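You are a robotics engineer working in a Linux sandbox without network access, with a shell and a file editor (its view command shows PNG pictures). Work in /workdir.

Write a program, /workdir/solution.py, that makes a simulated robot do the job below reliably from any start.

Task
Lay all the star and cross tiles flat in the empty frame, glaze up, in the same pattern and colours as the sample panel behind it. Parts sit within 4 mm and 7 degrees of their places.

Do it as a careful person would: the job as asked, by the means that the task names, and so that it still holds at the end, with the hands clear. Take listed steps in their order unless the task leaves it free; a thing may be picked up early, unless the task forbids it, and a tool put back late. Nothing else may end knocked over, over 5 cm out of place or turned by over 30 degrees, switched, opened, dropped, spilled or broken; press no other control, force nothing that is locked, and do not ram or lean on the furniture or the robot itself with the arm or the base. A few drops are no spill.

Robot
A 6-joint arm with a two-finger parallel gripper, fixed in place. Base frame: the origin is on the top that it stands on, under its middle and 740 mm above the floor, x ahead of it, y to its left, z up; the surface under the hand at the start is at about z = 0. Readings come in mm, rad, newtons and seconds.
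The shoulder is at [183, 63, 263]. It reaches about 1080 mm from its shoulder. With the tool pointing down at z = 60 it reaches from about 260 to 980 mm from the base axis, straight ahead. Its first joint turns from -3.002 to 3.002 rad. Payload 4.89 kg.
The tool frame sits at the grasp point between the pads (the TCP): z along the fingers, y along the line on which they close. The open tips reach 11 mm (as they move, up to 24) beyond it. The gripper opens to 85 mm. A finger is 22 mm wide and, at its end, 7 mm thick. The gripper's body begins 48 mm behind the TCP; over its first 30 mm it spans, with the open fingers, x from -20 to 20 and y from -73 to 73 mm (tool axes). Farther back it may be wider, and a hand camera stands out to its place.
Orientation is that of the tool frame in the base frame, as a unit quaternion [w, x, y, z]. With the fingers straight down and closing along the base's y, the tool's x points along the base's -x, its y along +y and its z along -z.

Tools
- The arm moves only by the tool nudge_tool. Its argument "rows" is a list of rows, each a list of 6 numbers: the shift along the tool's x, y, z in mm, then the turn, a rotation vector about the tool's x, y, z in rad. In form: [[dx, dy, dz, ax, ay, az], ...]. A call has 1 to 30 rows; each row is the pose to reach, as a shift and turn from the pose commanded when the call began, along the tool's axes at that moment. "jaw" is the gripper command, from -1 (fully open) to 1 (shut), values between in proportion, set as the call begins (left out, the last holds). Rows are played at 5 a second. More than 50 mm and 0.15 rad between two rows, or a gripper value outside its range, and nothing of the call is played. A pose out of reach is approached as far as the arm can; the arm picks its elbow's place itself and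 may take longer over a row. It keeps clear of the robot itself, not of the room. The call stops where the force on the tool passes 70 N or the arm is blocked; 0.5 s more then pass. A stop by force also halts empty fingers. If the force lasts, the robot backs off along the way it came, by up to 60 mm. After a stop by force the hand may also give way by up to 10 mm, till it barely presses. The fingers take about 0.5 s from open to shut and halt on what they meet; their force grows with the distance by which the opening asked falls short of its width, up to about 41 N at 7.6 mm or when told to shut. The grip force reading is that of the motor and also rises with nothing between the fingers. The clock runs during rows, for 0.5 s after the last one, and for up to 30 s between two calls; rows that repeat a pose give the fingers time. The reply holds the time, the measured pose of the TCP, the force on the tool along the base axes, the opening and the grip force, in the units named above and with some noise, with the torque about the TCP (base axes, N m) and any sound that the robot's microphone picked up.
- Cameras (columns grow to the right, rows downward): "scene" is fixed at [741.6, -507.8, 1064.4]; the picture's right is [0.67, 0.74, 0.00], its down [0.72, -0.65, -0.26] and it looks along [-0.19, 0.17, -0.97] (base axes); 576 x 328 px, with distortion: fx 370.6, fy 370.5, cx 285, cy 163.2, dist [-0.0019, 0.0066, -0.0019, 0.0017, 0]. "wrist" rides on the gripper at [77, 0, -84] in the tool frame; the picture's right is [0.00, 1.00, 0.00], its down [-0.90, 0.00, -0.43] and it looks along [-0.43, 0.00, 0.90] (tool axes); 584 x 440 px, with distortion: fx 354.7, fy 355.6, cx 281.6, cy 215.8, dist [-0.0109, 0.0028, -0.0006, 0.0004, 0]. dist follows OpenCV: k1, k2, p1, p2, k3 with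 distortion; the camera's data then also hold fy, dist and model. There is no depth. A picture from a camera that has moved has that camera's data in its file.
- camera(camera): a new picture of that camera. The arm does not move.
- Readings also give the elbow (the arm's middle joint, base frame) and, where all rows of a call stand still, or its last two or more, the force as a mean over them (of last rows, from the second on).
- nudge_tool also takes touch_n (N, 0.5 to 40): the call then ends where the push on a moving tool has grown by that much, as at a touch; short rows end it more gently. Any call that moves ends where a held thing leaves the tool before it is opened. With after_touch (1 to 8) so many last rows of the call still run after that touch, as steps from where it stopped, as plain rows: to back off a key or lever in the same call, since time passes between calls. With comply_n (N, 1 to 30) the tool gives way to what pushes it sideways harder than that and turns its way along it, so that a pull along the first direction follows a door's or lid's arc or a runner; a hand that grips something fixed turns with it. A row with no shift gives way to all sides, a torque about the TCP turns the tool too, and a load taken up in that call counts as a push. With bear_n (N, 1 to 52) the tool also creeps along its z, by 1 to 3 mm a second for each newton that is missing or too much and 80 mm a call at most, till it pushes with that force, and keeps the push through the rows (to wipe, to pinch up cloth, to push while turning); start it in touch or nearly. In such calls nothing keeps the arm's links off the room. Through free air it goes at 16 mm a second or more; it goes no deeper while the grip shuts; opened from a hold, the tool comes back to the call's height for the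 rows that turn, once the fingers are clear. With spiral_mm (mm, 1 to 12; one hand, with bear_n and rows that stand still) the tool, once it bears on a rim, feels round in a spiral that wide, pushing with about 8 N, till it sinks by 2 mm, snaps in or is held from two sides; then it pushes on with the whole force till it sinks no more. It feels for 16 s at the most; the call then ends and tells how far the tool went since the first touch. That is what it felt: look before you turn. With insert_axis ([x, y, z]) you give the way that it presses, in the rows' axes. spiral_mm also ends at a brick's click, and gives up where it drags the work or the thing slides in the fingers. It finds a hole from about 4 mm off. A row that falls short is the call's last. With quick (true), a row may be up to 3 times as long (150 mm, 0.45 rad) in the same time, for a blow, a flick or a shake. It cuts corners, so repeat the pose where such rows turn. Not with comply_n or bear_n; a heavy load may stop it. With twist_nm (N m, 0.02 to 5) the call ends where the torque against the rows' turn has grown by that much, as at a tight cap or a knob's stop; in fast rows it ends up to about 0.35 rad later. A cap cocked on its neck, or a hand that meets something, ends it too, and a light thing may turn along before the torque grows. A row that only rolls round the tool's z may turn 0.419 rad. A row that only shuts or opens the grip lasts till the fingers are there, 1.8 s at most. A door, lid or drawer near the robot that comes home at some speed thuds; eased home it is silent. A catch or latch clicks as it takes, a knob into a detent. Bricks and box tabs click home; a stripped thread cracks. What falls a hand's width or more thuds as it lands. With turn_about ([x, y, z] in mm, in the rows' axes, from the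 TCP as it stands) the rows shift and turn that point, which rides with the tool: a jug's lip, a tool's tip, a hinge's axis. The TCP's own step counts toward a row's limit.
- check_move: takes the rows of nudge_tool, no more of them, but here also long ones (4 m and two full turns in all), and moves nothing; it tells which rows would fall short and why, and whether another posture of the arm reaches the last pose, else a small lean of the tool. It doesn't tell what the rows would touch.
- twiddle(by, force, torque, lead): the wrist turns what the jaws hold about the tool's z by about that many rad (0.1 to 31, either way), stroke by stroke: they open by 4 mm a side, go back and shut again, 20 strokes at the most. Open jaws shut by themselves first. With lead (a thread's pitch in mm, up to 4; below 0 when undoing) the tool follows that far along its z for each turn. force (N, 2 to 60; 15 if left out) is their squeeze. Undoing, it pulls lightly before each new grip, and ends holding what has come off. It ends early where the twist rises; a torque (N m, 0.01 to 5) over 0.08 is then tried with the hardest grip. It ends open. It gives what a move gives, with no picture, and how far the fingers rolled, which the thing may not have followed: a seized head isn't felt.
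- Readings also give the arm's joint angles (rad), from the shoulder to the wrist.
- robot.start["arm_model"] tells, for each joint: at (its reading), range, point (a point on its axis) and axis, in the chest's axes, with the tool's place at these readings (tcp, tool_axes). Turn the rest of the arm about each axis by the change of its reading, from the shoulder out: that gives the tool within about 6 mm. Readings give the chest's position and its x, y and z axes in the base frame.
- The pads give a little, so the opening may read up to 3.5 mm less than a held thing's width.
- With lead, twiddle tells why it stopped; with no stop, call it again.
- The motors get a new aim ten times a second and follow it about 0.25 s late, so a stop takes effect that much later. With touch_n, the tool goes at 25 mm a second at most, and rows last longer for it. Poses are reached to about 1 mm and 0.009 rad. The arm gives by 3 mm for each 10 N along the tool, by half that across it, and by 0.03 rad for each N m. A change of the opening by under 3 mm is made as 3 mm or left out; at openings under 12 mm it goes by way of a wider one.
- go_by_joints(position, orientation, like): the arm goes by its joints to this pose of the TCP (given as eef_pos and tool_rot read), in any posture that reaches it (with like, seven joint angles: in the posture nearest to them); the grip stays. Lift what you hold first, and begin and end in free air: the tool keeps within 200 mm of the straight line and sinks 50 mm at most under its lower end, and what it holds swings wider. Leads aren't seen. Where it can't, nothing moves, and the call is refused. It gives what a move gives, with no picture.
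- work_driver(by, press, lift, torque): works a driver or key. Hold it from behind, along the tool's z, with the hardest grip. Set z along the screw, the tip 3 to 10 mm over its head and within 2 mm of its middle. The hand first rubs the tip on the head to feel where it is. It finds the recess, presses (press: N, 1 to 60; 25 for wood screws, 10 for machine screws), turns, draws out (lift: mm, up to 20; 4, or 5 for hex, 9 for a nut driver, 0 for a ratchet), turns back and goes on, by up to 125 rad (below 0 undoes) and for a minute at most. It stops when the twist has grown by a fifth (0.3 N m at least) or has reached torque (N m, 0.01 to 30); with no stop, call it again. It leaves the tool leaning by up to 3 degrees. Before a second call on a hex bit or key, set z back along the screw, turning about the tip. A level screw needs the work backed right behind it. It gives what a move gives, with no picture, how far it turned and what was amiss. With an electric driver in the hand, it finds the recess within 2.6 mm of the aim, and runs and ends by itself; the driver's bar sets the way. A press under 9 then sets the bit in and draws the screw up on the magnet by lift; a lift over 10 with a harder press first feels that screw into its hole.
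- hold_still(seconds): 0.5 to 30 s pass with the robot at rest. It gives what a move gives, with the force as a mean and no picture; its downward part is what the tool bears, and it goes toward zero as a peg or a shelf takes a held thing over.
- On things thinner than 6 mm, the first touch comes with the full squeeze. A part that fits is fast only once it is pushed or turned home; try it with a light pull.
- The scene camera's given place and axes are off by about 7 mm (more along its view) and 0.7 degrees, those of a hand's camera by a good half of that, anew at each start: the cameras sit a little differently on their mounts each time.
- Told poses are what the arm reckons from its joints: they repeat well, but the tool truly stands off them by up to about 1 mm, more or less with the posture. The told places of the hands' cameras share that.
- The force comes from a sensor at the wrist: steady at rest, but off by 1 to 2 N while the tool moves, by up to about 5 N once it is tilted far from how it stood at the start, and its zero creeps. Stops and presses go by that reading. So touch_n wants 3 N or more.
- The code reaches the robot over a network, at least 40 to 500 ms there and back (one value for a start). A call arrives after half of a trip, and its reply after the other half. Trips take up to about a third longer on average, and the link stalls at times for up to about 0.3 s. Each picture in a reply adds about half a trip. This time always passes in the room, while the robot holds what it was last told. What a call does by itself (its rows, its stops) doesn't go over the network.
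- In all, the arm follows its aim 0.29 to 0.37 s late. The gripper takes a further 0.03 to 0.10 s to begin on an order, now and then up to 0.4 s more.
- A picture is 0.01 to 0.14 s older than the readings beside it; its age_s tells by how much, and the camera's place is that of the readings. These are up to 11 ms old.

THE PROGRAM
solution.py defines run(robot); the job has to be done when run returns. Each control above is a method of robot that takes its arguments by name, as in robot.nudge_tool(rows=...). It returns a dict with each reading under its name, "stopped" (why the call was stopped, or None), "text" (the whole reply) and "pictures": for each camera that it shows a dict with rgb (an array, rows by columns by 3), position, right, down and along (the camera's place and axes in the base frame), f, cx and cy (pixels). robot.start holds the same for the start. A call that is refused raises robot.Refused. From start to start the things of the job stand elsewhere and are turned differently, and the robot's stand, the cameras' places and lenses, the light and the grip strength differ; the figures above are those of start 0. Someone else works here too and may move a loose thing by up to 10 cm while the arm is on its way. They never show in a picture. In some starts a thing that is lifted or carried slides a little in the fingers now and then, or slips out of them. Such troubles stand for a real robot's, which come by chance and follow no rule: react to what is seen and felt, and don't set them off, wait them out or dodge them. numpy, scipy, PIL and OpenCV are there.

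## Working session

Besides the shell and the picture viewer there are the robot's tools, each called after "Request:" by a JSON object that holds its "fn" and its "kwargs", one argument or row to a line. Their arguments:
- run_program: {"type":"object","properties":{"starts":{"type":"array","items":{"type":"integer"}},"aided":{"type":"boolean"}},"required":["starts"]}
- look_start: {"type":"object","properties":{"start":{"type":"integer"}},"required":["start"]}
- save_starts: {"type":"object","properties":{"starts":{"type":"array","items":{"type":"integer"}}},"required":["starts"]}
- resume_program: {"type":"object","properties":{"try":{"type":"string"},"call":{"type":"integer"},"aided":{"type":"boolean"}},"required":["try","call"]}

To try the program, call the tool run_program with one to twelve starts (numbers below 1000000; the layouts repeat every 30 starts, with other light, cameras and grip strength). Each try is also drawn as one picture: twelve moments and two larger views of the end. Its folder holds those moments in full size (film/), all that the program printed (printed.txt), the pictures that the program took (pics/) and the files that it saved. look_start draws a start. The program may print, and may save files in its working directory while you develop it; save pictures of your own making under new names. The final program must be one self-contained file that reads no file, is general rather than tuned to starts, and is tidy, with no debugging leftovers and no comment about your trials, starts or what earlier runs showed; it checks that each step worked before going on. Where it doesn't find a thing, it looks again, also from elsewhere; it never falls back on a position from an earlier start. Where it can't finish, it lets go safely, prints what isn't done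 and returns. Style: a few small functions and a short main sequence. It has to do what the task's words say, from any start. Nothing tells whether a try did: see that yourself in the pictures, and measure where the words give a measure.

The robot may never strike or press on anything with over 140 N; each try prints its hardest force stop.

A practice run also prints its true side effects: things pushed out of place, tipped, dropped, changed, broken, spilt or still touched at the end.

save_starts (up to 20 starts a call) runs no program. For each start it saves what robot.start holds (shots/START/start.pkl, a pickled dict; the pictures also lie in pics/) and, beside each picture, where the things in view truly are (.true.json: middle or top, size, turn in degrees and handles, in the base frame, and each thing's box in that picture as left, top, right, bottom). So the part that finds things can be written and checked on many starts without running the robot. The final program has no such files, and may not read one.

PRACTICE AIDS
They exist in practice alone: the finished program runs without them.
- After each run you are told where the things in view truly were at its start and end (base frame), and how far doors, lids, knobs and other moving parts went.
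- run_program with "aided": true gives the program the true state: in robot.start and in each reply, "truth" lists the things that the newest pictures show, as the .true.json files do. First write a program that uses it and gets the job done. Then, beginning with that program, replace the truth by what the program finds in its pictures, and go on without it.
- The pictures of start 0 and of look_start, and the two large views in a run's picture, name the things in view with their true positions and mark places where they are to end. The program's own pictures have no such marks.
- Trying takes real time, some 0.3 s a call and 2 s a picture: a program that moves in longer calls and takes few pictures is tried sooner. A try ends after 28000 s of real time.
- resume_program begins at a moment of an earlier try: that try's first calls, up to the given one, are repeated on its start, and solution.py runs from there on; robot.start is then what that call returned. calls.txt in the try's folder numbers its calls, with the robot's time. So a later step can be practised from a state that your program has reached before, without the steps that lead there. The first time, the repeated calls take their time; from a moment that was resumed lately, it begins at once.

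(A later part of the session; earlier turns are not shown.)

```bash
cd /workdir && cat src/p1_things.py; cat src/dev_drop.py src/dev_tail.py
```

```text
"""Lay star and cross tiles into a frame, copying the sample panel behind it.

Lengths are in mm, angles in rad, poses are 4x4 matrices in the base frame.
A tile's origin is the middle of its painted rosette, on the glaze.  The frame's
origin is on the table under its middle, with y pointing at the sample.
"""
import time
from collections import Counter, namedtuple
from copy import copy, deepcopy
from functools import lru_cache
from itertools import islice, product, takewhile

import cv2
import numpy as np
from numpy.linalg import inv, norm
from scipy import fft
from scipy.ndimage import gaussian_filter1d
from scipy.optimize import minimize
from scipy.spatial.transform import Rotation

DEG = np.pi / 180


# ---------------------------------------------------------------- geometry

def pose(position=(0, 0, 0), turn=(0, 0, 0)):
    T = np.eye(4)
    T[:3, :3] = Rotation.from_rotvec(turn).as_matrix()
    T[:3, 3] = position
    return T


def level(x=0.0, y=0.0, z=0.0, yaw=0.0):
    return pose((x, y, z), (0, 0, yaw))


def raised(T, dz):
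    return level(z=dz) @ T


def apply(T, points):
    return np.asarray(points, float) @ T[:3, :3].T + T[:3, 3]


def heading(T):
    return np.arctan2(T[1, 0], T[0, 0])


def slope(T):
    return np.arccos(min(1.0, abs(T[2, 2])))


def difference(A, B):
    """Shift and turn that lead from A to B, in the axes of A."""
    D = inv(A) @ B
    return np.r_[D[:3, 3], Rotation.from_matrix(D[:3, :3]).as_rotvec()]


def beneath(T):
    return level(*T[:2, 3], 0, heading(T))


def spread(A, B):
    return norm(A[:2, 3] - B[:2, 3])


def turned(points, angle):
    c, s = np.cos(angle), np.sin(angle)
    return np.asarray(points, float) @ np.array([[c, s], [-s, c]])


def circle(count):
    return np.vstack([turned([[1, 0]], 2 * np.pi * k / count) for k in range(count)])


def rectangle(half_x, half_y):
    return np.array([[-1, -1], [1, -1], [1, 1], [-1, 1]]) * [half_x, half_y]


def lifted(polygon, z=0.0):
    return np.c_[polygon, np.full(len(polygon), z)]


def distance_outside(polygon, points):
    """Signed distance of points in the plane from a polygon."""
    contour = np.float32(polygon)
    return np.array([-cv2.pointPolygonTest(contour, (float(p[0]), float(p[1])), True) for p in points])


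# ---------------------------------------------------------------- the things of the job

PITCH, THICK = 80.0, 14.0                # pattern pitch, tile thickness
TIP, SHOULDER, WAIST = 38.6, 27.9, 10.7  # a cross's arm: length, straight part, half width
FLOOR, RIM = 16.0, 25.0                  # heights of the frame's bed and rim
LAID = FLOOR + THICK
TOLERANCE = (4.0, 7 * DEG)
INSIDE, OUTSIDE = rectangle(120.4, 80.4), rectangle(138.5, 98.5)
FOOT = rectangle(152, 94) + [0, 22]      # the foot of the sample's stand, round the point under the sample
FOOT_TOP = 28.0

STARS = ("blue", "white", "yellow")
CROSSES = ("corner", "edge", "cross")
STAR = circle(16) * np.tile([[TIP], [29.5]], (8, 1))
ARM = [[SHOULDER, -WAIST], [TIP, 0], [SHOULDER, WAIST], [WAIST, WAIST]]
CROSS = np.vstack([turned(ARM, k * np.pi / 2) for k in range(4)])
OUTLINE = {"cross": CROSS,
           "edge": np.vstack([[[1 - TIP, 1], [TIP - 1, 1]], CROSS[2:9]]),
           "corner": np.vstack([[[1, 1], [TIP - 1, 1]], CROSS[2:5], [[1, TIP - 1]]]),
           **{kind: STAR for kind in STARS}}
SYMMETRY = {"cross": 4, "edge": 1, "corner": 1, **{kind: 8 for kind in STARS}}
SIDES = {"cross": [45], "edge": [-90, 45, 135], "corner": [-90, 180, 45],    # those that it can stand on
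         **{kind: [22.5] for kind in STARS}}
BEVEL = 0.8                              # the painted face stands this far above the outline
STAR_PETAL = [[7.8, 0], [18.0, -3.2], [22.85, -2.4], [28.1, 0], [22.85, 2.4], [18.0, 3.2]]
CROSS_PETAL = [[8.7, 0], [18.3, -4.4], [23.0, -3.2], [27.8, 0], [23.0, 3.2], [18.3, 4.4]]

# Colours as multiples of the table's grey.
GREY, CREAM = (1.0, 1.0, 1.0), (1.65, 1.62, 1.5)
CLAY, LIT_CLAY = (0.55, 0.39, 0.14), (1.3, 1.0, 0.7)
WOOD, BED, TEAL = (0.65, 0.32, 0.14), (1.35, 1.35, 1.3), (0.15, 1.15, 1.2)
GLAZE = {"blue": (0.15, 0.3, 1.25), "white": CREAM, "yellow": (1.6, 1.2, 0.12),
         **{kind: TEAL for kind in CROSSES}}
PETAL = {"blue": CREAM, "white": (0.15, 0.4, 1.05), "yellow": (0.9, 0.2, 0.1),
         **{kind: (0.05, 0.3, 0.55) for kind in CROSSES}}
# Mixes of red, green and blue that fall off sharply across a thing's outline.
WOODEN = (1.0, -0.3, -0.7)
CONTRAST = {"blue": (-0.5, -0.5, 1.0), "white": (0.0, 0.4, 0.6), "yellow": (0.6, 0.4, -0.7),
            **{kind: (-1.0, 0.5, 0.5) for kind in CROSSES}}

Tile = namedtuple("Tile", "kind pose")
Edges = namedtuple("Edges", "points normals mixes")

STAR_PLACES = [level(x * PITCH, y * PITCH) for y in (-0.5, 0.5) for x in (-1, 0, 1)]
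CROSS_PLACES = [Tile(kind, level(x * PITCH, y * PITCH, 0, quarter * np.pi / 2)) for kind, x, y, quarter in [
    ("corner", -1.5, -1, 0), ("corner", 1.5, -1, 1), ("corner", 1.5, 1, 2), ("corner", -1.5, 1, 3),
    ("edge", -0.5, -1, 0), ("edge", 0.5, -1, 0), ("edge", 1.5, 0, 1),
    ("edge", 0.5, 1, 2), ("edge", -0.5, 1, 2), ("edge", -1.5, 0, 3),
    ("cross", -0.5, 0, 0), ("cross", 0.5, 0, 0)]]


def petals(kind):
    count, petal = (8, STAR_PETAL) if kind in STARS else (4, CROSS_PETAL)
    return [turned(petal, 2 * np.pi * k / count) for k in range(count)]


def outline_of(tile):
    return apply(tile.pose, lifted(OUTLINE[tile.kind]))


def middle_of(tile):
    return outline_of(tile).mean(0)


def body_of(tile):
    return np.vstack([outline_of(tile), outline_of(tile) - THICK * tile.pose[:3, 2]])


def faces_of(tile, upper=0.0, lower=THICK):
    """The faces of the slice of a tile between two depths under its glaze."""
    a, b = (outline_of(tile) - depth * tile.pose[:3, 2] for depth in (upper, lower))
    return [a, b, *np.stack([a, np.roll(a, 1, 0), np.roll(b, 1, 0), b], 1)]


def fallen(tile):
    """Whether a tile stands on a side or lies on its face."""
    return tile.pose[2, 2] < 0.5


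def footprint(tile):
    """What a tile covers from above, and its height."""
    body = body_of(tile)
    cover = cv2.convexHull(np.float32(body[:, :2]))[:, 0] if fallen(tile) else outline_of(tile)[:, :2]
    return cover, body[:, 2].max()


def resting(kind, tip=0, side=0):
    """A tile on the ground over the origin, tipped by so many degrees toward one of its sides."""
    turn = pose(turn=(0, tip * DEG, 0)) @ level(yaw=-side * DEG)
    body = body_of(Tile(kind, turn))
    return Tile(kind, level(*-body.mean(0)[:2], -body[:, 2].min()) @ turn)


def turns_of(tile):
    """The poses in which a tile looks the same."""
    count = SYMMETRY[tile.kind]
    return [tile.pose @ level(yaw=2 * np.pi * k / count) for k in range(count)]


def sides_of(kind):
    """The poses in which a tile can stand on the ground over the origin."""
    return [T for side in SIDES[kind] for T in turns_of(resting(kind, 90, side))]


def settled(tile, ground):
    """A fallen tile as it would come to rest on a level ground."""
    rest = max(sides_of(tile.kind) + [resting(tile.kind, 180).pose], key=lambda T: T[2, :3] @ tile.pose[2, :3])
    turn = tile.pose[:3, :3] @ rest[:3, :3].T
    yaw = np.arctan2(turn[1, 0] - turn[0, 1], turn[0, 0] + turn[1, 1])
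    return Tile(tile.kind, level(*body_of(tile).mean(0)[:2], ground, yaw) @ rest)


def gap_between(a, b):
    """The narrowest gap between two outlines; below zero where they overlap."""
    return min(distance_outside(a[:, :2], b).min(), distance_outside(b[:, :2], a).min())


def polygon_edges(polygon, mix, step=2.5, margin=2.0, z=0.0):
    """Points along a polygon's sides with their outward normals."""
    points, normals = [], []
    for a, b in zip(polygon, np.roll(polygon, -1, 0)):
        length = norm(b - a)
        along = (b - a) / length
        for s in np.linspace(margin, length - margin, max(1, round(length / step) - 1)):
            points.append([*(a + s * along), z])
            normals.append([along[1], -along[0], 0])
    return Edges(np.array(points), np.array(normals), np.tile(mix, (len(points), 1)))


def joined(parts):
    return Edges(*(np.vstack(field) for field in zip(*parts)))


def chosen(edges, which):
    return Edges(*(field[which] for field in edges))


@lru_cache(None)
def tile_edges(kind):
    outline = polygon_edges(OUTLINE[kind], CONTRAST[kind])
    if kind in STARS:
        mix = np.sign(sum(PETAL[kind]) - sum(GLAZE[kind])) * np.array([0.3, 0.4, 0.0])
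        return joined([outline] + [polygon_edges(p, mix, 3.0, 2.5, BEVEL) for p in petals(kind)])
    radius = norm(outline.points, axis=1)
    on_cream = (radius < 8.5) | ((abs(radius - 18.3) < 2.5) & (abs(outline.points[:, :2]).min(1) < 2))
    return chosen(outline, ~on_cream)


def posed_edges(tile):
    edges = tile_edges(tile.kind)
    return Edges(apply(tile.pose, edges.points), edges.normals @ tile.pose[:3, :3].T, edges.mixes)


def frame_edges(eye, laid=()):
    """The rim's edges that stand out against what lies beyond them, seen from eye.

    Inner edges next to laid tiles are left out.  All is in the frame's axes.
    """
    outer, inner = (polygon_edges(polygon, WOODEN, 4, 5, RIM) for polygon in (OUTSIDE, INSIDE[::-1]))
    for tile in laid:
        inner = chosen(inner, norm(inner.points - middle_of(tile), axis=1) > 48)
    edges = joined([outer, inner])
    return chosen(edges, ((eye - edges.points) * edges.normals).sum(1) < 0)


def drawing(layers, half, scale, yaw=0.0):
    """A plan of (polygon, colour) layers, half mm to each side, at scale mm a pixel."""
    size, fine = 2 * int(half / scale) + 1, 4
    canvas = np.zeros((size * fine, size * fine, 3), np.float32)
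    for polygon, colour in layers:
        corners = turned(polygon, yaw) * fine / scale + (size * fine - 1) / 2
        cv2.fillPoly(canvas, [np.int32(np.round(corners * 16))], colour, shift=4)
    return cv2.resize(canvas, (size, size), interpolation=cv2.INTER_AREA)


def stencil(outline, layers, ground, border, scale, yaw):
    """How a thing looks from above, and the mask of it and a border round it."""
    half = norm(outline, axis=1).max() + border + scale
    cover = drawing([(outline, GREY)], half, scale, yaw)
    look = cover * drawing(layers, half, scale, yaw) + (1 - cover) * np.float32(ground)
    width = 2 * round(border / scale) + 1
    mask = cv2.dilate(np.uint8(cover[..., 0] > 0.5), cv2.getStructuringElement(cv2.MORPH_ELLIPSE, (width, width)))
    return look, np.float32(mask)


@lru_cache(None)
def tile_stencil(kind, scale, yaw):
    layers = [(rectangle(50, 50), GLAZE[kind]), (7 * circle(16), CREAM), (3.2 * circle(16), GLAZE[kind])]
    layers += [(p, PETAL[kind]) for p in petals(kind)]
    return stencil(OUTLINE[kind], layers, (0.75, 0.7, 0.6), 4, scale, yaw)


@lru_cache(None)
def frame_stencil(scale, yaw, empty):
    look, mask = stencil(OUTSIDE, [(2 * OUTSIDE, WOOD), (INSIDE, BED)], GREY, 15, scale, yaw)
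    inside = drawing([(INSIDE, GREY)], len(mask) // 2 * scale, scale, yaw)[..., 0] > 0.5
    return look, mask if empty else mask * ~inside


@lru_cache(None)
def panel_stencil(scale, yaw):
    layers = [(outline_of(place)[:, :2], TEAL) for place in CROSS_PLACES]
    return stencil(INSIDE, layers, GREY, 15, scale, yaw)



# ======== development only: lets some tiles go at a slant over the rim or laid tiles, to practise the recovery
_lay0, _dropped = lay, set()
def lay(arm, bench, held, index):
    rng = np.random.default_rng([_SEED, index, int(abs(bench.sample[0, 3]) // 20)])
    if index in _dropped or rng.random() > (0.45 if held.kind in ("edge", "corner") else 0.12): return _lay0(arm, bench, held, index)
    _dropped.add(index)
    x, y = rng.uniform(-1, 1, 2) * [140, 100]
    if rng.random() < 0.8:
        x, y = (np.sign(x) * rng.uniform(105, 160), y) if rng.random() < 0.4 else (x, np.sign(y) * rng.uniform(65, 120))
    tilt = rng.uniform(25, 65) * DEG * rng.choice([-1, 1])
    tools = []
    for yaw in rng.uniform(0, 6.28, 12):
        tool = hand_pose(yaw, tilt); body = body_of(Tile(held.kind, tool @ held.pose))
        tools.append(pose(apply(bench.frame, (x, y, 0)) - [*body.mean(0)[:2], body[:, 2].min() - LAID - rng.uniform(10, 30)]) @ tool)
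    tool = max(tools, key=lambda T: min(clearance([T], arm.panels)[0], 40))
    if clearance([tool], arm.panels)[0] < 15 or not arm.travel(tool, 130): return _lay0(arm, bench, held, index)
    _log("DROP", index, _d(Tile(held.kind, arm.tool @ held.pose)))
    arm.follow([arm.tool] * 4, min(arm.opening + 25, 85)); arm.rise(40)
    return held


# ======== development only
import pickle as _pk, time as _tm, traceback as _tb, builtins as _bi
np.set_printoptions(suppress=True, precision=1, linewidth=200)
_S = {"n": 0, "t": 0, "arm": None, "bench": None}
def _d(t):
    if t is None: return "None"
    if fallen(t): return f"{t.kind}@@{body_of(t).mean(0)} low{body_of(t)[:,2].min():.1f} tip{np.arccos(np.clip(t.pose[2,2],-1,1))/DEG:.0f} down{np.arctan2(-t.pose[2,1],-t.pose[2,0])/DEG:.0f} n{np.arctan2(t.pose[1,2],t.pose[0,2])/DEG:.0f}"
    return f"{t.kind}@{t.pose[:3,3]} y{heading(t.pose)/DEG:.1f} s{slope(t.pose)/DEG:.1f}"
def _log(*a):
    with open("log.txt", "a") as f: print(f"[{_S['n']} {_S['t']:.0f}s]", *a, file=f)
class _Rec:
    def __init__(s, r): s.r, s.start, s.Refused, s.calls = r, r.start, r.Refused, []
    def __getattr__(s, name):
        def f(**k):
            out = getattr(s.r, name)(**k); _S["n"] += 1; _S["t"] = out.get("time_s", _S["t"])
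            s.calls.append((name, k, {a: b for a, b in out.items() if a != "truth"}))
            if out.get("stopped"): _log("STOP", out["stopped"][:110], out["eef_pos"], out["ft_force"], out["opening"])
            for line in out["text"].split("\n"):
                if any(w in line for w in ("sound", "leant", "out of reach", "fell short", "fall short", "heard", "thud")): _log("TEXT", line[:200])
            return out
        return f
def _wrap(name, show):
    g = globals(); f = g[name]
    def w(*a, **k):
        r = f(*a, **k)
        try: show(r, *a, **k)
        except Exception: _tb.print_exc()
        return r
    g[name] = w
def _state(b, only=None):
    out = []
    for k in range(len(b.pattern)):
        c = sorted(b.tiles, key=lambda t: b.offset(t, k)[0])[:1]
        if c and b.offset(c[0], k)[0] < 15: d, a = b.offset(c[0], k); out += [f"{k}:{d:.1f}/{a/DEG:.1f}" + ("" if lies_flat(c[0]) else "!")] * int(only in (None, k) or d > 2)
    return " ".join(out)
_wrap("calibrate", lambda r, *a: _log("calib", difference(np.eye(4), r[0]) * [1, 1, 1, 1e3, 1e3, 1e3], r[1][:3, 3], round(heading(r[1]) / DEG, 2), round(r[2], 2), len(a[0])))
_wrap("read_sample", lambda r, arm, b: _log("sample", difference(b.frame, arm.panels[0]) * [1, 1, 1, 57.3, 57.3, 57.3], [p.kind for p in b.pattern[12:]]))
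_wrap("survey", lambda r, arm, b: _log("survey", len(b.tiles), dict(b.missing())))
_look_for = look_for
def look_for(arm, b, p, but=Counter()):
    was = dict(b.missing() - but); _look_for(arm, b, p, but)
    if was: _log("LOOK_FOR", p, was, "->", dict(b.missing()), [_d(t) for t in b.spare_tiles() if norm((t.pose[:3, 3] - p)[:2]) < 150])
_keep = keep_frame
def keep_frame(arm, b, v):
    n = _S["n"]; r = _keep(arm, b, v)
    if _S["n"] > n: _log("FRAME REFOUND", r, b.frame[:3, 3], round(heading(b.frame) / DEG, 2))
    return r
_wrap("hints", lambda r, arm, b: r and _log("HINTS", r))
_wrap("look_closely", lambda r, arm, b, t, p: (r is not None and lies_flat(r) and spread(r.pose, t.pose) < 3) or (r is None and not b.missing() and b.in_frame(t.pose[:3, 3])) or _log("CLOSE", _d(t), "->", _d(r)))
_wrap("grasp", lambda r, arm, plans, n: _log("  grasp", "FAILED" if r is None else f"cost {r.cost:.1f} w {r.width} got {arm.opening} tilt {slope(r.tool)/DEG:.0f} direct {r.direct}", arm.tool[:3, 3]))
_wrap("feel_held", lambda r, arm, v, h: _log("  held", "NONE" if r is None else difference(h.pose, r.pose) * [1, 1, 1, 57.3, 57.3, 57.3], arm.opening))
_wrap("lay", lambda r, arm, b, h, i: r is None or _log("  LAY FAILED", i, arm.opening))
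_wrap("set_aside", lambda r, arm, b, *a: _log("  set aside", _d(b.tiles[-1])))

_wrap("measure_fallen", lambda r, arm, b, t: _log("FALLEN", _d(t), "->", _d(r)))
_wrap("can_topple", lambda r, b, t: _log("  CAN TOPPLE", r))
_wrap("way_out", lambda r, arm, b, t: _log("  WAY OUT", r))
_wrap("take_neighbour", lambda r, arm, b, t: _log("  NEIGHBOUR of", _d(t), _d(b.tiles[-1])))
_wrap("slide", lambda r, arm, b, t, p, n: _log("  SLID", _d(t)))
_wrap("move_tile", lambda r, arm, b, t, i, n: _log(_d(t), "->", i, "OPEN" if i not in b.done() else "ok", _state(b, i)))
_wrap("inspect", lambda r, arm, b: _log("inspect", len(b.done()), _state(b)))
def _strip(x):
    if isinstance(x, dict): return {k: None if k == "rgb" else _strip(v) for k, v in x.items() if k != "truth"}
    if isinstance(x, (list, tuple)): return [_strip(v) for v in x]
    return x
_run = run
def run(robot):
    rec = _Rec(robot); t0 = _tm.time()
    try: _run(rec)
    finally:
        _log("real", round(_tm.time() - t0), "cpu", round(_tm.process_time()))
        if type(robot).__name__ != "Fake": _pk.dump(_strip((robot.start, rec.calls)), open("rec.pkl", "wb"))
```

```bash
cd /workdir && cat my/o0.txt | head -80; echo ------; cat my/o15.txt | head -100; cat my/sheet.py; cat my/mkresume.py
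```

```text
[21 56s] survey 18 {}
[28 74s] DROP 0 corner@[ 374.9 -254.6 83.5] y-16.2 s36.7
[32 80s] LOOK_FOR [ 406. -257.4 123.5] {'corner': 1} -> {} [F F 'corner@@[ 347.8 -201.4 14.5] low5.2 tip172 down-110 n129']
[32 80s] corner@[ 556.4 -104.2 14. ] y14.2 s0.0 -> 0 OPEN 
[40 98s] FALLEN corner@@[ 347.8 -201.4 14.5] low5.2 tip172 down-110 n129 -> corner@@[ 345.6 -199.3 7. ] low0.0 tip180 down-0 n20
[48 144s] set aside corner@@[ 452.7 -403.8 8.2] low1.2 tip180 down150 n-120
[53 154s] FALLEN corner@@[ 452.7 -403.8 8.2] low1.2 tip180 down150 n-120 -> corner@@[ 452.9 -403.7 7. ] low0.0 tip180 down-0 n31
[58 187s] grasp cost 25.8 w 9.7 got 9.6 tilt 26 direct False [ 440.3 -421.3 29.1]
[61 200s] set aside corner@@[ 423.3 -464. 15.2] low1.3 tip90 down-180 n180
[66 209s] FALLEN corner@@[ 423.3 -464. 15.2] low1.3 tip90 down-180 n180 -> corner@@[ 422.5 -463.2 13.8] low0.0 tip90 down180 n-179
[74 245s] LOOK_FOR [ 436.5 -471.9 106.7] {'corner': 1} -> {} [F F ]
[81 264s] DROP 1 corner@[ 484.2 -147.9 80.7] y-33.0 s50.8
[85 270s] LOOK_FOR [ 511.7 -159.2 112.2] {'corner': 1} -> {} [F F ]
[85 270s] corner@[ 482.9 -114.6 14. ] y12.2 s0.0 -> 1 OPEN 
[124 356s] DROP 9 edge@[ 495.4 -343.4 64.3] y-73.3 s37.4
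[128 363s] LOOK_FOR [ 504.7 -339.9 129.7] {'edge': 1} -> {} ['edge@[ 532.3 -347.1 28. ] y-146.5 s43.4']
[128 363s] edge@[ 750.6 -250.5 14. ] y-9.6 s0.0 -> 9 OPEN 
[136 378s] CLOSE edge@[ 532.4 -347.1 28.8] y-146.4 s43.3 -> edge@[ 532.5 -347.2 27.5] y-146.1 s43.0
[136 378s] WAY OUT [ -0. -16. 0.]
[140 390s] STOP stopped in row 9: touch; [546.3, -371.2, 39.5] [-0.8, -0.1, 1.1] 0.0
[143 397s] SLID edge@[ 532.5 -347.2 27.5] y-146.1 s43.0
[149 407s] LOOK_FOR [ 546.2 -387.1 80. ] {'edge': 1} -> {} [F 'edge@[ 533.6 -342.6 20.7] y-144.9 s25.6']
[149 407s] edge@[ 532.4 -347.1 28.8] y-146.4 s43.3 -> 8 OPEN 
[153 418s] CLOSE edge@[ 533.6 -342.6 20.7] y-144.9 s25.6 -> edge@[ 532.4 -346.6 28.1] y-146.5 s43.2
[153 418s] WAY OUT [ -0. -16. 0.]
[153 418s] grasp FAILED [ 603. -390.9 112.4]
[153 418s] NEIGHBOUR of edge@[ 532.4 -346.6 28.1] y-146.5 s43.2 edge@[ 532.4 -346.6 28.1] y-146.5 s43.2
[153 418s] edge@[ 533.6 -342.6 20.7] y-144.9 s25.6 -> 8 OPEN 
[207 541s] DROP 4 edge@[ 492.3 -178.3 49.7] y-5.3 s48.9
[211 549s] LOOK_FOR [ 492.9 -173. 119. ] {'edge': 1} -> {} ['edge@[ 494.4 -176.5 33.2] y-3.7 s19.9']
[211 549s] edge@[734.6 -45.9 14. ] y8.8 s0.0 -> 4 OPEN 8:9.2/176.0!
[219 563s] CLOSE edge@[ 493.3 -176.7 30. ] y-2.8 s0.0 -> edge@[ 494.4 -175.8 25.9] y-3.8 s33.5
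[225 580s] DROP 8 edge@[ 643.9 -122.9 81.8] y14.3 s27.7
[229 585s] LOOK_FOR [636.7 -95.4 124.2] {'edge': 1} -> {} [F ]
[229 585s] edge@[ 493.3 -176.7 30. ] y-2.8 s0.0 -> 8 OPEN 
[256 645s] DROP 3 corner@[ 714.4 -188.9 80. ] y134.8 s37.9
[260 652s] LOOK_FOR [ 689.4 -206.7 119.7] {'corner': 1} -> {} [F ]
[260 652s] corner@[ 430.1 -477.7 14. ] y-2.9 s0.0 -> 3 OPEN 
[347 840s] CLOSE edge@[ 532.3 -347. 28.1] y-146.7 s43.8 -> edge@[ 532.8 -346.7 27.6] y-146.7 s43.9
[347 840s] WAY OUT [ -4.1 -15.5 0. ]
[352 856s] STOP stopped in row 9: touch; [548.2, -369.0, 41.8] [0.4, -0.2, 1.4] 0.0
[355 863s] SLID edge@[ 532.8 -346.7 27.6] y-146.7 s43.9
[359 870s] LOOK_FOR [ 544. -383.9 85.8] {'edge': 1} -> {} ['edge@[ 533.7 -342. 20. ] y-145.0 s24.4']
[359 870s] edge@[ 532.3 -347. 28.1] y-146.7 s43.8 -> 6 OPEN 
[394 943s] grasp cost 16.9 w 77.2 got 77.3 tilt 18 direct False [314. -88.3 19.4]
[397 953s] set aside blue@[ 331.1 -163.9 14.7] y0.3 s0.2
[397 953s] blue@[313.6 -83.6 14. ] y9.6 s0.0 -> 14 OPEN 
[418 996s] grasp cost 19.6 w 77.2 got 77.3 tilt 38 direct False [ 195.9 -187.9 19.7]
[421 1006s] set aside white@[ 271.1 -223.6 14.9] y0.6 s0.1
[421 1006s] white@[ 187.2 -187.9 14. ] y-2.9 s0.0 -> 12 OPEN 
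[442 1048s] grasp cost 16.3 w 77.2 got 77.3 tilt 10 direct False [ 189.5 -333.8 18.7]
[445 1058s] set aside blue@[ 271.7 -344.6 14.9] y60.5 s0.1
[445 1058s] blue@[ 186.7 -333.8 14. ] y38.3 s0.0 -> 15 OPEN 
[452 1073s] DROP 15 blue@[ 382.1 -254.4 75.9] y103.7 s26.1
[456 1080s] LOOK_FOR [ 379.7 -256.9 123.4] {'blue': 1} -> {} ['blue@[ 378.9 -247.5 28.8] y15.3 s26.4']
[456 1080s] blue@[ 271.7 -344.6 14.9] y60.5 s0.1 -> 15 OPEN 
[464 1099s] CLOSE blue@[ 378.9 -247.5 28.8] y15.3 s26.4 -> blue@[ 378.6 -247.4 27.9] y15.3 s26.4
[484 1142s] grasp cost 19.0 w 77.2 got 77.3 tilt 38 direct False [210.3 -50.2 20.9]
[487 1153s] set aside yellow@[ 331.3 -163.7 14.8] y30.2 s0.1
[487 1153s] yellow@[201.2 -48.9 14. ] y36.5 s0.0 -> 13 OPEN 
[509 1196s] CLOSE edge@[ 531.1 -344.4 32.1] y-148.2 s43.4 -> edge@[ 532.4 -346.6 28.5] y-147.2 s44.5
[509 1196s] WAY OUT [ -0. -16. 0.]
[509 1196s] grasp FAILED [ 623. -309.4 88.8]
[509 1196s] NEIGHBOUR of edge@[ 532.4 -346.6 28.5] y-147.2 s44.5 edge@[ 532.4 -346.6 28.5] y-147.2 s44.5
[509 1196s] edge@[ 531.1 -344.4 32.1] y-148.2 s43.4 -> 6 OPEN 
[513 1204s] CLOSE edge@[ 532.4 -346.6 28.5] y-147.2 s44.5 -> edge@[ 532.2 -346.4 28.5] y-147.2 s44.6
[513 1204s] WAY OUT [ -0. -16. 0.]
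[517 1216s] STOP stopped in row 8: touch; [551.4, -371.2, 39.7] [-0.5, -0.3, 2.4] 0.0
[520 1223s] SLID edge@[ 532.2 -346.4 28.5] y-147.2 s44.6
[524 1230s] LOOK_FOR [ 550.9 -386.6 84.7] {'edge': 1} -> {} ['edge@[ 532.6 -342.7 22. ] y-145.5 s26.5']
[524 1230s] edge@[ 532.4 -346.6 28.5] y-147.2 s44.5 -> 6 OPEN 
[528 1237s] real 1038 cpu 111
------
[20 39s] survey 18 {}
[41 78s] DROP 1 corner@[238.1 378.9 81. ] y6.8 s52.2
[45 83s] LOOK_FOR [266.3 388.6 113.3] {'corner': 1} -> {} [F F F 'corner@@[250. 437.3 24.1] low8.2 tip91 down22 n55']
[45 83s] corner@[181.4 470.2 14. ] y98.2 s0.0 -> 1 OPEN 
[53 96s] FALLEN corner@@[250.2 437.5 24.1] low8.2 tip91 down22 n55 -> corner@@[250.2 437.5 27. ] low15.3 tip91 down33 n54
[59 129s] grasp cost 0.0 w 14.0 got 14.0 tilt 1 direct False [254. 435. 60.]
[62 139s] set aside corner@@[480.3 478.2 13. ] low1.4 tip90 down33 n33
[67 144s] FALLEN corner@@[480.3 478.2 13. ] low1.4 tip90 down33 n33 -> corner@@[480.7 477.8 6.3] low0.0 tip90 down45 n34
[76 183s] LOOK_FOR [468.7 470.1 96.1] {'corner': 1} -> {} [F F ]
[83 198s] DROP 2 corner@[198.7 387.4 76.9] y-64.9 s40.2
[87 202s] LOOK_FOR [216.4 362.1 114.7] {'corner': 1} -> {} [F F F 'corner@@[161.7 370.2 20.4] low5.6 tip90 down178 n-98']
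[87 202s] corner@[454.1 459.9 14. ] y-10.4 s0.0 -> 2 OPEN 
[95 214s] FALLEN corner@@[161.7 370.2 20.4] low5.6 tip90 down178 n-98 -> corner@@[160. 370.1 13.8] low-0.0 tip90 down180 n-97
[100 242s] grasp cost 0.0 w 14.0 got 14.0 tilt 0 direct False [169. 369.2 50. ]
[103 252s] set aside corner@@[480.4 478.5 14.9] low1.1 tip90 down-180 n-117
[108 259s] FALLEN corner@@[480.4 478.5 14.9] low1.1 tip90 down-180 n-117 -> corner@@[480.1 478.8 13.8] low-0.0 tip90 down180 n-118
[116 292s] LOOK_FOR [494.7 486.1 107.2] {'corner': 1} -> {} [F F ]
[153 357s] DROP 3 corner@[231.4 622.6 73.5] y133.1 s34.4
[157 361s] LOOK_FOR [205.2 606.6 114.4] {'corner': 1} -> {} [F 'corner@@[118. 646.9 13.1] low5.0 tip93 down42 n-155']
[157 361s] corner@[158.7 659.9 14. ] y97.5 s0.0 -> 3 OPEN 
[165 375s] FALLEN corner@@[118. 646.9 13.1] low5.0 tip93 down42 n-155 -> corner@@[115.9 647.4 6.3] low-0.0 tip90 down45 n-156
[169 404s] STOP stopped in row 11: touch; [106.2, 642.8, 47.5] [0.9, -1.1, 0.5] 0.0
[173 408s] LOOK_FOR [105.6 643.1 98.2] {'corner': 1} -> {} [F F 'corner@@[118.7 648.7 10. ] low2.7 tip92 down43 n25']
[177 419s] FALLEN corner@@[118.7 648.7 10. ] low2.7 tip92 down43 n25 -> None
[179 433s] LOOK_FOR [125.1 651.6 9.8] {'corner': 1} -> {} [F F 'corner@@[115.6 651. 24. ] low8.3 tip91 down23 n-155']
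[183 444s] FALLEN corner@@[115.6 651. 24. ] low8.3 tip91 down23 n-155 -> corner@@[116.1 647.8 6.3] low-0.0 tip90 down45 n-155
[187 469s] STOP stopped in row 11: touch; [107.3, 643.3, 46.4] [1.3, -1.9, 0.7] 0.0
[191 473s] LOOK_FOR [106.6 643.8 96.4] {'corner': 1} -> {} [F F 'corner@@[116.8 651.7 22.5] low7.0 tip91 down67 n24']
[195 484s] FALLEN corner@@[116.8 651.7 22.5] low7.0 tip91 down67 n24 -> corner@@[116. 647.8 6.3] low-0.0 tip90 down45 n-156
[199 508s] STOP stopped in row 10: touch; [106.4, 643.8, 47.3] [1.6, -1.4, 1.2] 0.0
[203 512s] LOOK_FOR [105.5 643.5 97.1] {'corner': 1} -> {} [F F 'corner@@[116.6 651.3 21.6] low7.2 tip92 down63 n25']
[207 523s] FALLEN corner@@[116.6 651.3 21.6] low7.2 tip92 down63 n25 -> corner@@[116. 647.6 6.3] low-0.0 tip90 down45 n-155
[207 523s] grasp FAILED [137.1 666. 138.7]
[209 542s] LOOK_FOR [137.1 666. 138.7] {'corner': 1} -> {} [F F 'corner@@[116.2 651.4 21.1] low5.8 tip91 down24 n-154']
[213 552s] FALLEN corner@@[116.2 651.4 21.1] low5.8 tip91 down24 n-154 -> corner@@[115.9 647.8 6.3] low0.0 tip90 down45 n-156
[213 552s] grasp FAILED [209.7 655.1 94.7]
[215 571s] LOOK_FOR [209.7 655.1 94.7] {'corner': 1} -> {} [F F 'corner@@[118.9 648.4 15. ] low7.8 tip92 down44 n-157']
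[219 579s] FALLEN corner@@[118.9 648.4 15. ] low7.8 tip92 down44 n-157 -> corner@@[116. 647.6 6.3] low-0.0 tip90 down45 n-156
[219 579s] grasp FAILED [212.4 651.2 88.3]
[221 597s] LOOK_FOR [212.4 651.2 88.3] {'corner': 1} -> {} [F F 'corner@@[119.7 648.6 16.6] low8.1 tip92 down41 n-156']
[228 617s] DROP 9 edge@@[384.5 585.9 78.1] low54.5 tip61 down90 n113
[232 622s] LOOK_FOR [375.2 607.7 121.3] {'edge': 1} -> {} ['edge@@[427.1 597.4 14.4] low5.5 tip175 down61 n-4']
[232 622s] edge@[308.5 725.9 14. ] y90.1 s0.0 -> 9 OPEN 
[240 635s] FALLEN edge@@[427.1 597.4 14.4] low5.5 tip175 down61 n-4 -> edge@@[429.1 596.4 7. ] low0.0 tip180 down-0 n57
[240 635s] grasp FAILED [498.3 600.2 109.4]
[240 635s] WAY OUT [8. 0. 0.]
[246 665s] SLID edge@[442.1 588. 14. ] y57.0 s0.0
[248 666s] LOOK_FOR [429.5 601.4 85.4] {'edge': 1} -> {} ['edge@@[436.4 597.5 12.4] low4.6 tip178 down-83 n140']
[252 674s] FALLEN edge@@[436.4 597.5 12.4] low4.6 tip178 down-83 n140 -> edge@@[436.8 596.9 7. ] low0.0 tip180 down-0 n56
[261 718s] set aside edge@@[532.6 601.3 7.9] low0.9 tip180 down-15 n79
[266 726s] FALLEN edge@@[532.6 601.3 7.9] low0.9 tip180 down-15 n79 -> edge@@[532.4 602.3 7. ] low0.0 tip180 down-0 n64
[271 760s] grasp cost 20.9 w 21.4 got 21.2 tilt 26 direct False [515.4 611. 29.9]
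[274 772s] set aside edge@@[470.3 627.9 15.7] low1.1 tip90 down-90 n153
[279 779s] FALLEN edge@@[470.3 627.9 15.7] low1.1 tip90 down-90 n153 -> edge@@[470.8 628. 14.5] low0.0 tip90 down-90 n154
[287 815s] LOOK_FOR [483.4 622.1 107.7] {'edge': 1} -> {} [F F ]
[370 950s] DROP 7 edge@[402.9 578. 89.4] y3.3 s40.3
[374 955s] LOOK_FOR [400.9 607.6 124.9] {'edge': 1} -> {} ['edge@[429.6 562.3 26.2] y-20.6 s42.7']
[374 955s] edge@[ 74.9 787.7 14. ] y72.1 s0.0 -> 7 OPEN 
[382 967s] CLOSE edge@[428.9 562.6 29.3] y-20.9 s43.1 -> edge@[429.4 562.7 27.3] y-20.6 s42.8
[382 967s] WAY OUT [20. 0. 0.]
[389 986s] SLID edge@[429.4 562.7 27.3] y-20.6 s42.8
[395 992s] LOOK_FOR [457.4 591.7 74.8] {'edge': 1} -> {} ['edge@[428. 558.9 27.3] y-19.3 s44.7']
[395 992s] edge@[428.9 562.6 29.3] y-20.9 s43.1 -> 7 OPEN 
[399 997s] CLOSE edge@[428. 558.9 27.3] y-19.3 s44.7 -> edge@[428.2 559.6 27.9] y-19.5 s45.4
[399 997s] WAY OUT [20. 0. 0.]
[399 997s] grasp FAILED [463.6 547.7 141.1]
[399 997s] NEIGHBOUR of edge@[428.2 559.6 27.9] y-19.5 s45.4 edge@[428.2 559.6 27.9] y-19.5 s45.4
[399 997s] edge@[428. 558.9 27.3] y-19.3 s44.7 -> 7 OPEN 
[406 1009s] grasp cost 20.6 w 37.6 got 37.5 tilt 10 direct False [297.6 899.9 27. ]
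[409 1018s] set aside edge@[263.3 855.8 15.2] y93.3 s0.3
[409 1018s] edge@[318.5 904.8 14. ] y90.7 s0.0 -> 7 OPEN 
[430 1056s] grasp cost 17.8 w 52.3 got 54.5 tilt 26 direct False [489.9 855.6 25.2]
[433 1064s] set aside cross@[430.6 806.2 15. ] y3.4 s0.3
[433 1064s] cross@[497.1 863.2 14. ] y-0.4 s0.0 -> 11 OPEN 
[451 1091s] CLOSE edge@[428.2 559.6 27.9] y-19.5 s45.4 -> edge@[428.3 559.8 27.8] y-19.3 s45.5
[451 1091s] WAY OUT [20. 0. 0.]
[455 1101s] STOP stopped in row 9: touch; [438.4, 586.7, 39.7] [0.2, -0.7, -0.4] 0.0
[458 1106s] SLID edge@[428.3 559.8 27.8] y-19.3 s45.5
[462 1111s] LOOK_FOR [457.7 585.9 74.7] {'edge': 1} -> {} ['edge@[427.4 557.6 28.2] y-19.8 s46.2']
[462 1111s] edge@[428.2 559.6 27.9] y-19.5 s45.4 -> 6 OPEN 
[540 1228s] grasp cost 18.1 w 77.2 got 77.3 tilt 30 direct False [194.8 170.8 20.6]
[543 1238s] set aside yellow@[253.1 253.4 15.2] y33.3 s0.2
[543 1238s] yellow@[192.4 163.6 14. ] y16.4 s0.0 -> 13 OPEN 15:2.7/0.7 16:2.0/0.4
[562 1264s] FALLEN corner@@[119.7 648.6 16.6] low8.1 tip92 down41 n-156 -> corner@@[115.8 647.9 6.3] low0.0 tip90 down45 n-156
[562 1264s] grasp FAILED [199.4 698.7 90.3]
[564 1284s] LOOK_FOR [199.4 698.7 90.3] {'corner': 1} -> {} ['corner@@[118.1 649.9 14.2] low4.6 tip94 down39 n-155']
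[568 1293s] CLOSE edge@[427.4 557.6 28.2] y-19.8 s46.2 -> edge@[427.6 558.2 28.5] y-19.7 s45.2
[568 1293s] WAY OUT [20. 0. 0.]
[568 1293s] grasp FAILED [402.5 536.1 142. ]
[568 1293s] NEIGHBOUR of edge@[427.6 558.2 28.5] y-19.7 s45.2 edge@[427.6 558.2 28.5] y-19.7 s45.2
[568 1293s] edge@[427.4 557.6 28.2] y-19.8 s46.2 -> 6 OPEN 15:2.7/0.7
[572 1299s] CLOSE edge@[427.6 558.2 28.5] y-19.7 s45.2 -> edge@[427.5 558.5 28.6] y-19.8 s46.8
[572 1299s] WAY OUT [20. 0. 0.]
[578 1313s] SLID edge@[427.5 558.5 28.6] y-19.8 s46.8
[582 1317s] LOOK_FOR [461.3 588.2 72.2] {'edge': 1} -> {} ['edge@[427. 555.9 29.7] y-18.3 s48.0']
[582 1317s] edge@[427.6 558.2 28.5] y-19.7 s45.2 -> 6 OPEN 15:2.7/0.7
[586 1325s] real 1359 cpu 391
"""sheet.py run first last [columns width]: the pictures of a run between two calls"""
import cv2,glob,sys,numpy as np
def pics(d):
    fs=sorted(glob.glob(d+'/pics/*.png'),key=lambda f:(int(f.split('/')[-1].split('_')[0]),f))
    calls=[l.split() for l in open(d+'/calls.txt')]
    return dict(zip([int(c[0]) for c in calls if c[3]=='camera'],fs[2:]))
def sheet(items,n=6,w=292):
    ims=[]
    for name,f in items:
        im=cv2.resize(np.uint8(255*(cv2.imread(f)/255.)**.75),(w,w*440//584),interpolation=cv2.INTER_AREA); cv2.putText(im,str(name),(4,18),0,.6,(0,0,255),2); ims.append(im)
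    ims+=[ims[0]*0]*(-len(ims)%n)
    cv2.imwrite('my/sheet.png',np.vstack([np.hstack(ims[i:i+n]) for i in range(0,len(ims),n)]))
if __name__=='__main__':
    P=pics(sys.argv[1]); a,b=map(int,sys.argv[2:4])
    sheet([(c,f) for c,f in P.items() if a<=c<=b],*map(int,sys.argv[4:]))
"""usage: mkresume.py RUN CALL [body] -> appends a harness with the record as it was at that call"""
import sys,pickle,numpy as np
sys.path.insert(0,'/workdir/my'); import replay
m,L=replay.state(sys.argv[1],int(sys.argv[2])); arm,b=L['arm'],L['bench']
assert L['at']==int(sys.argv[2]),L['at']
T=lambda ts:[(t.kind,t.pose.tolist()) for t in ts]
st=dict(mount=arm.mount.tolist(),camera=arm.camera.tolist(),frame=b.frame.tolist(),sample=b.sample.tolist(),pattern=T(b.pattern),tiles=T(b.tiles))
body=sys.argv[3] if len(sys.argv)>3 else "lay_panel(arm, bench)"
open('/workdir/solution.py','a').write(f'''
_ST = {st!r}
def _run(robot):
    arm = Arm.__new__(Arm); arm.robot, arm.mount, arm.camera, arm.asked = robot, np.array(_ST["mount"]), np.array(_ST["camera"]), OPEN
    arm.read(robot.hold_still(seconds=0.5)); bench = Bench(np.array(_ST["frame"])); bench.sample = np.array(_ST["sample"])
    arm.panels, arm.hub = [bench.sample], bench.frame[:3, 3]
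    bench.pattern, bench.tiles = ([Tile(k, np.array(p)) for k, p in _ST[n]] for n in ("pattern", "tiles"))
    {body}
    withdraw(arm); report(bench)
''')
```

```bash
cd /workdir && python3 my/sheet.py runs/045_start0 128 156 3 480 && cp my/sheet.png my/sheetA.png && python3 my/sheet.py runs/045_start15 157 175 3 480 && cp my/sheet.png my/sheetB.png; cat my/t78.out; ps aux | grep t78 | head -3
```

```text
(no output)
```

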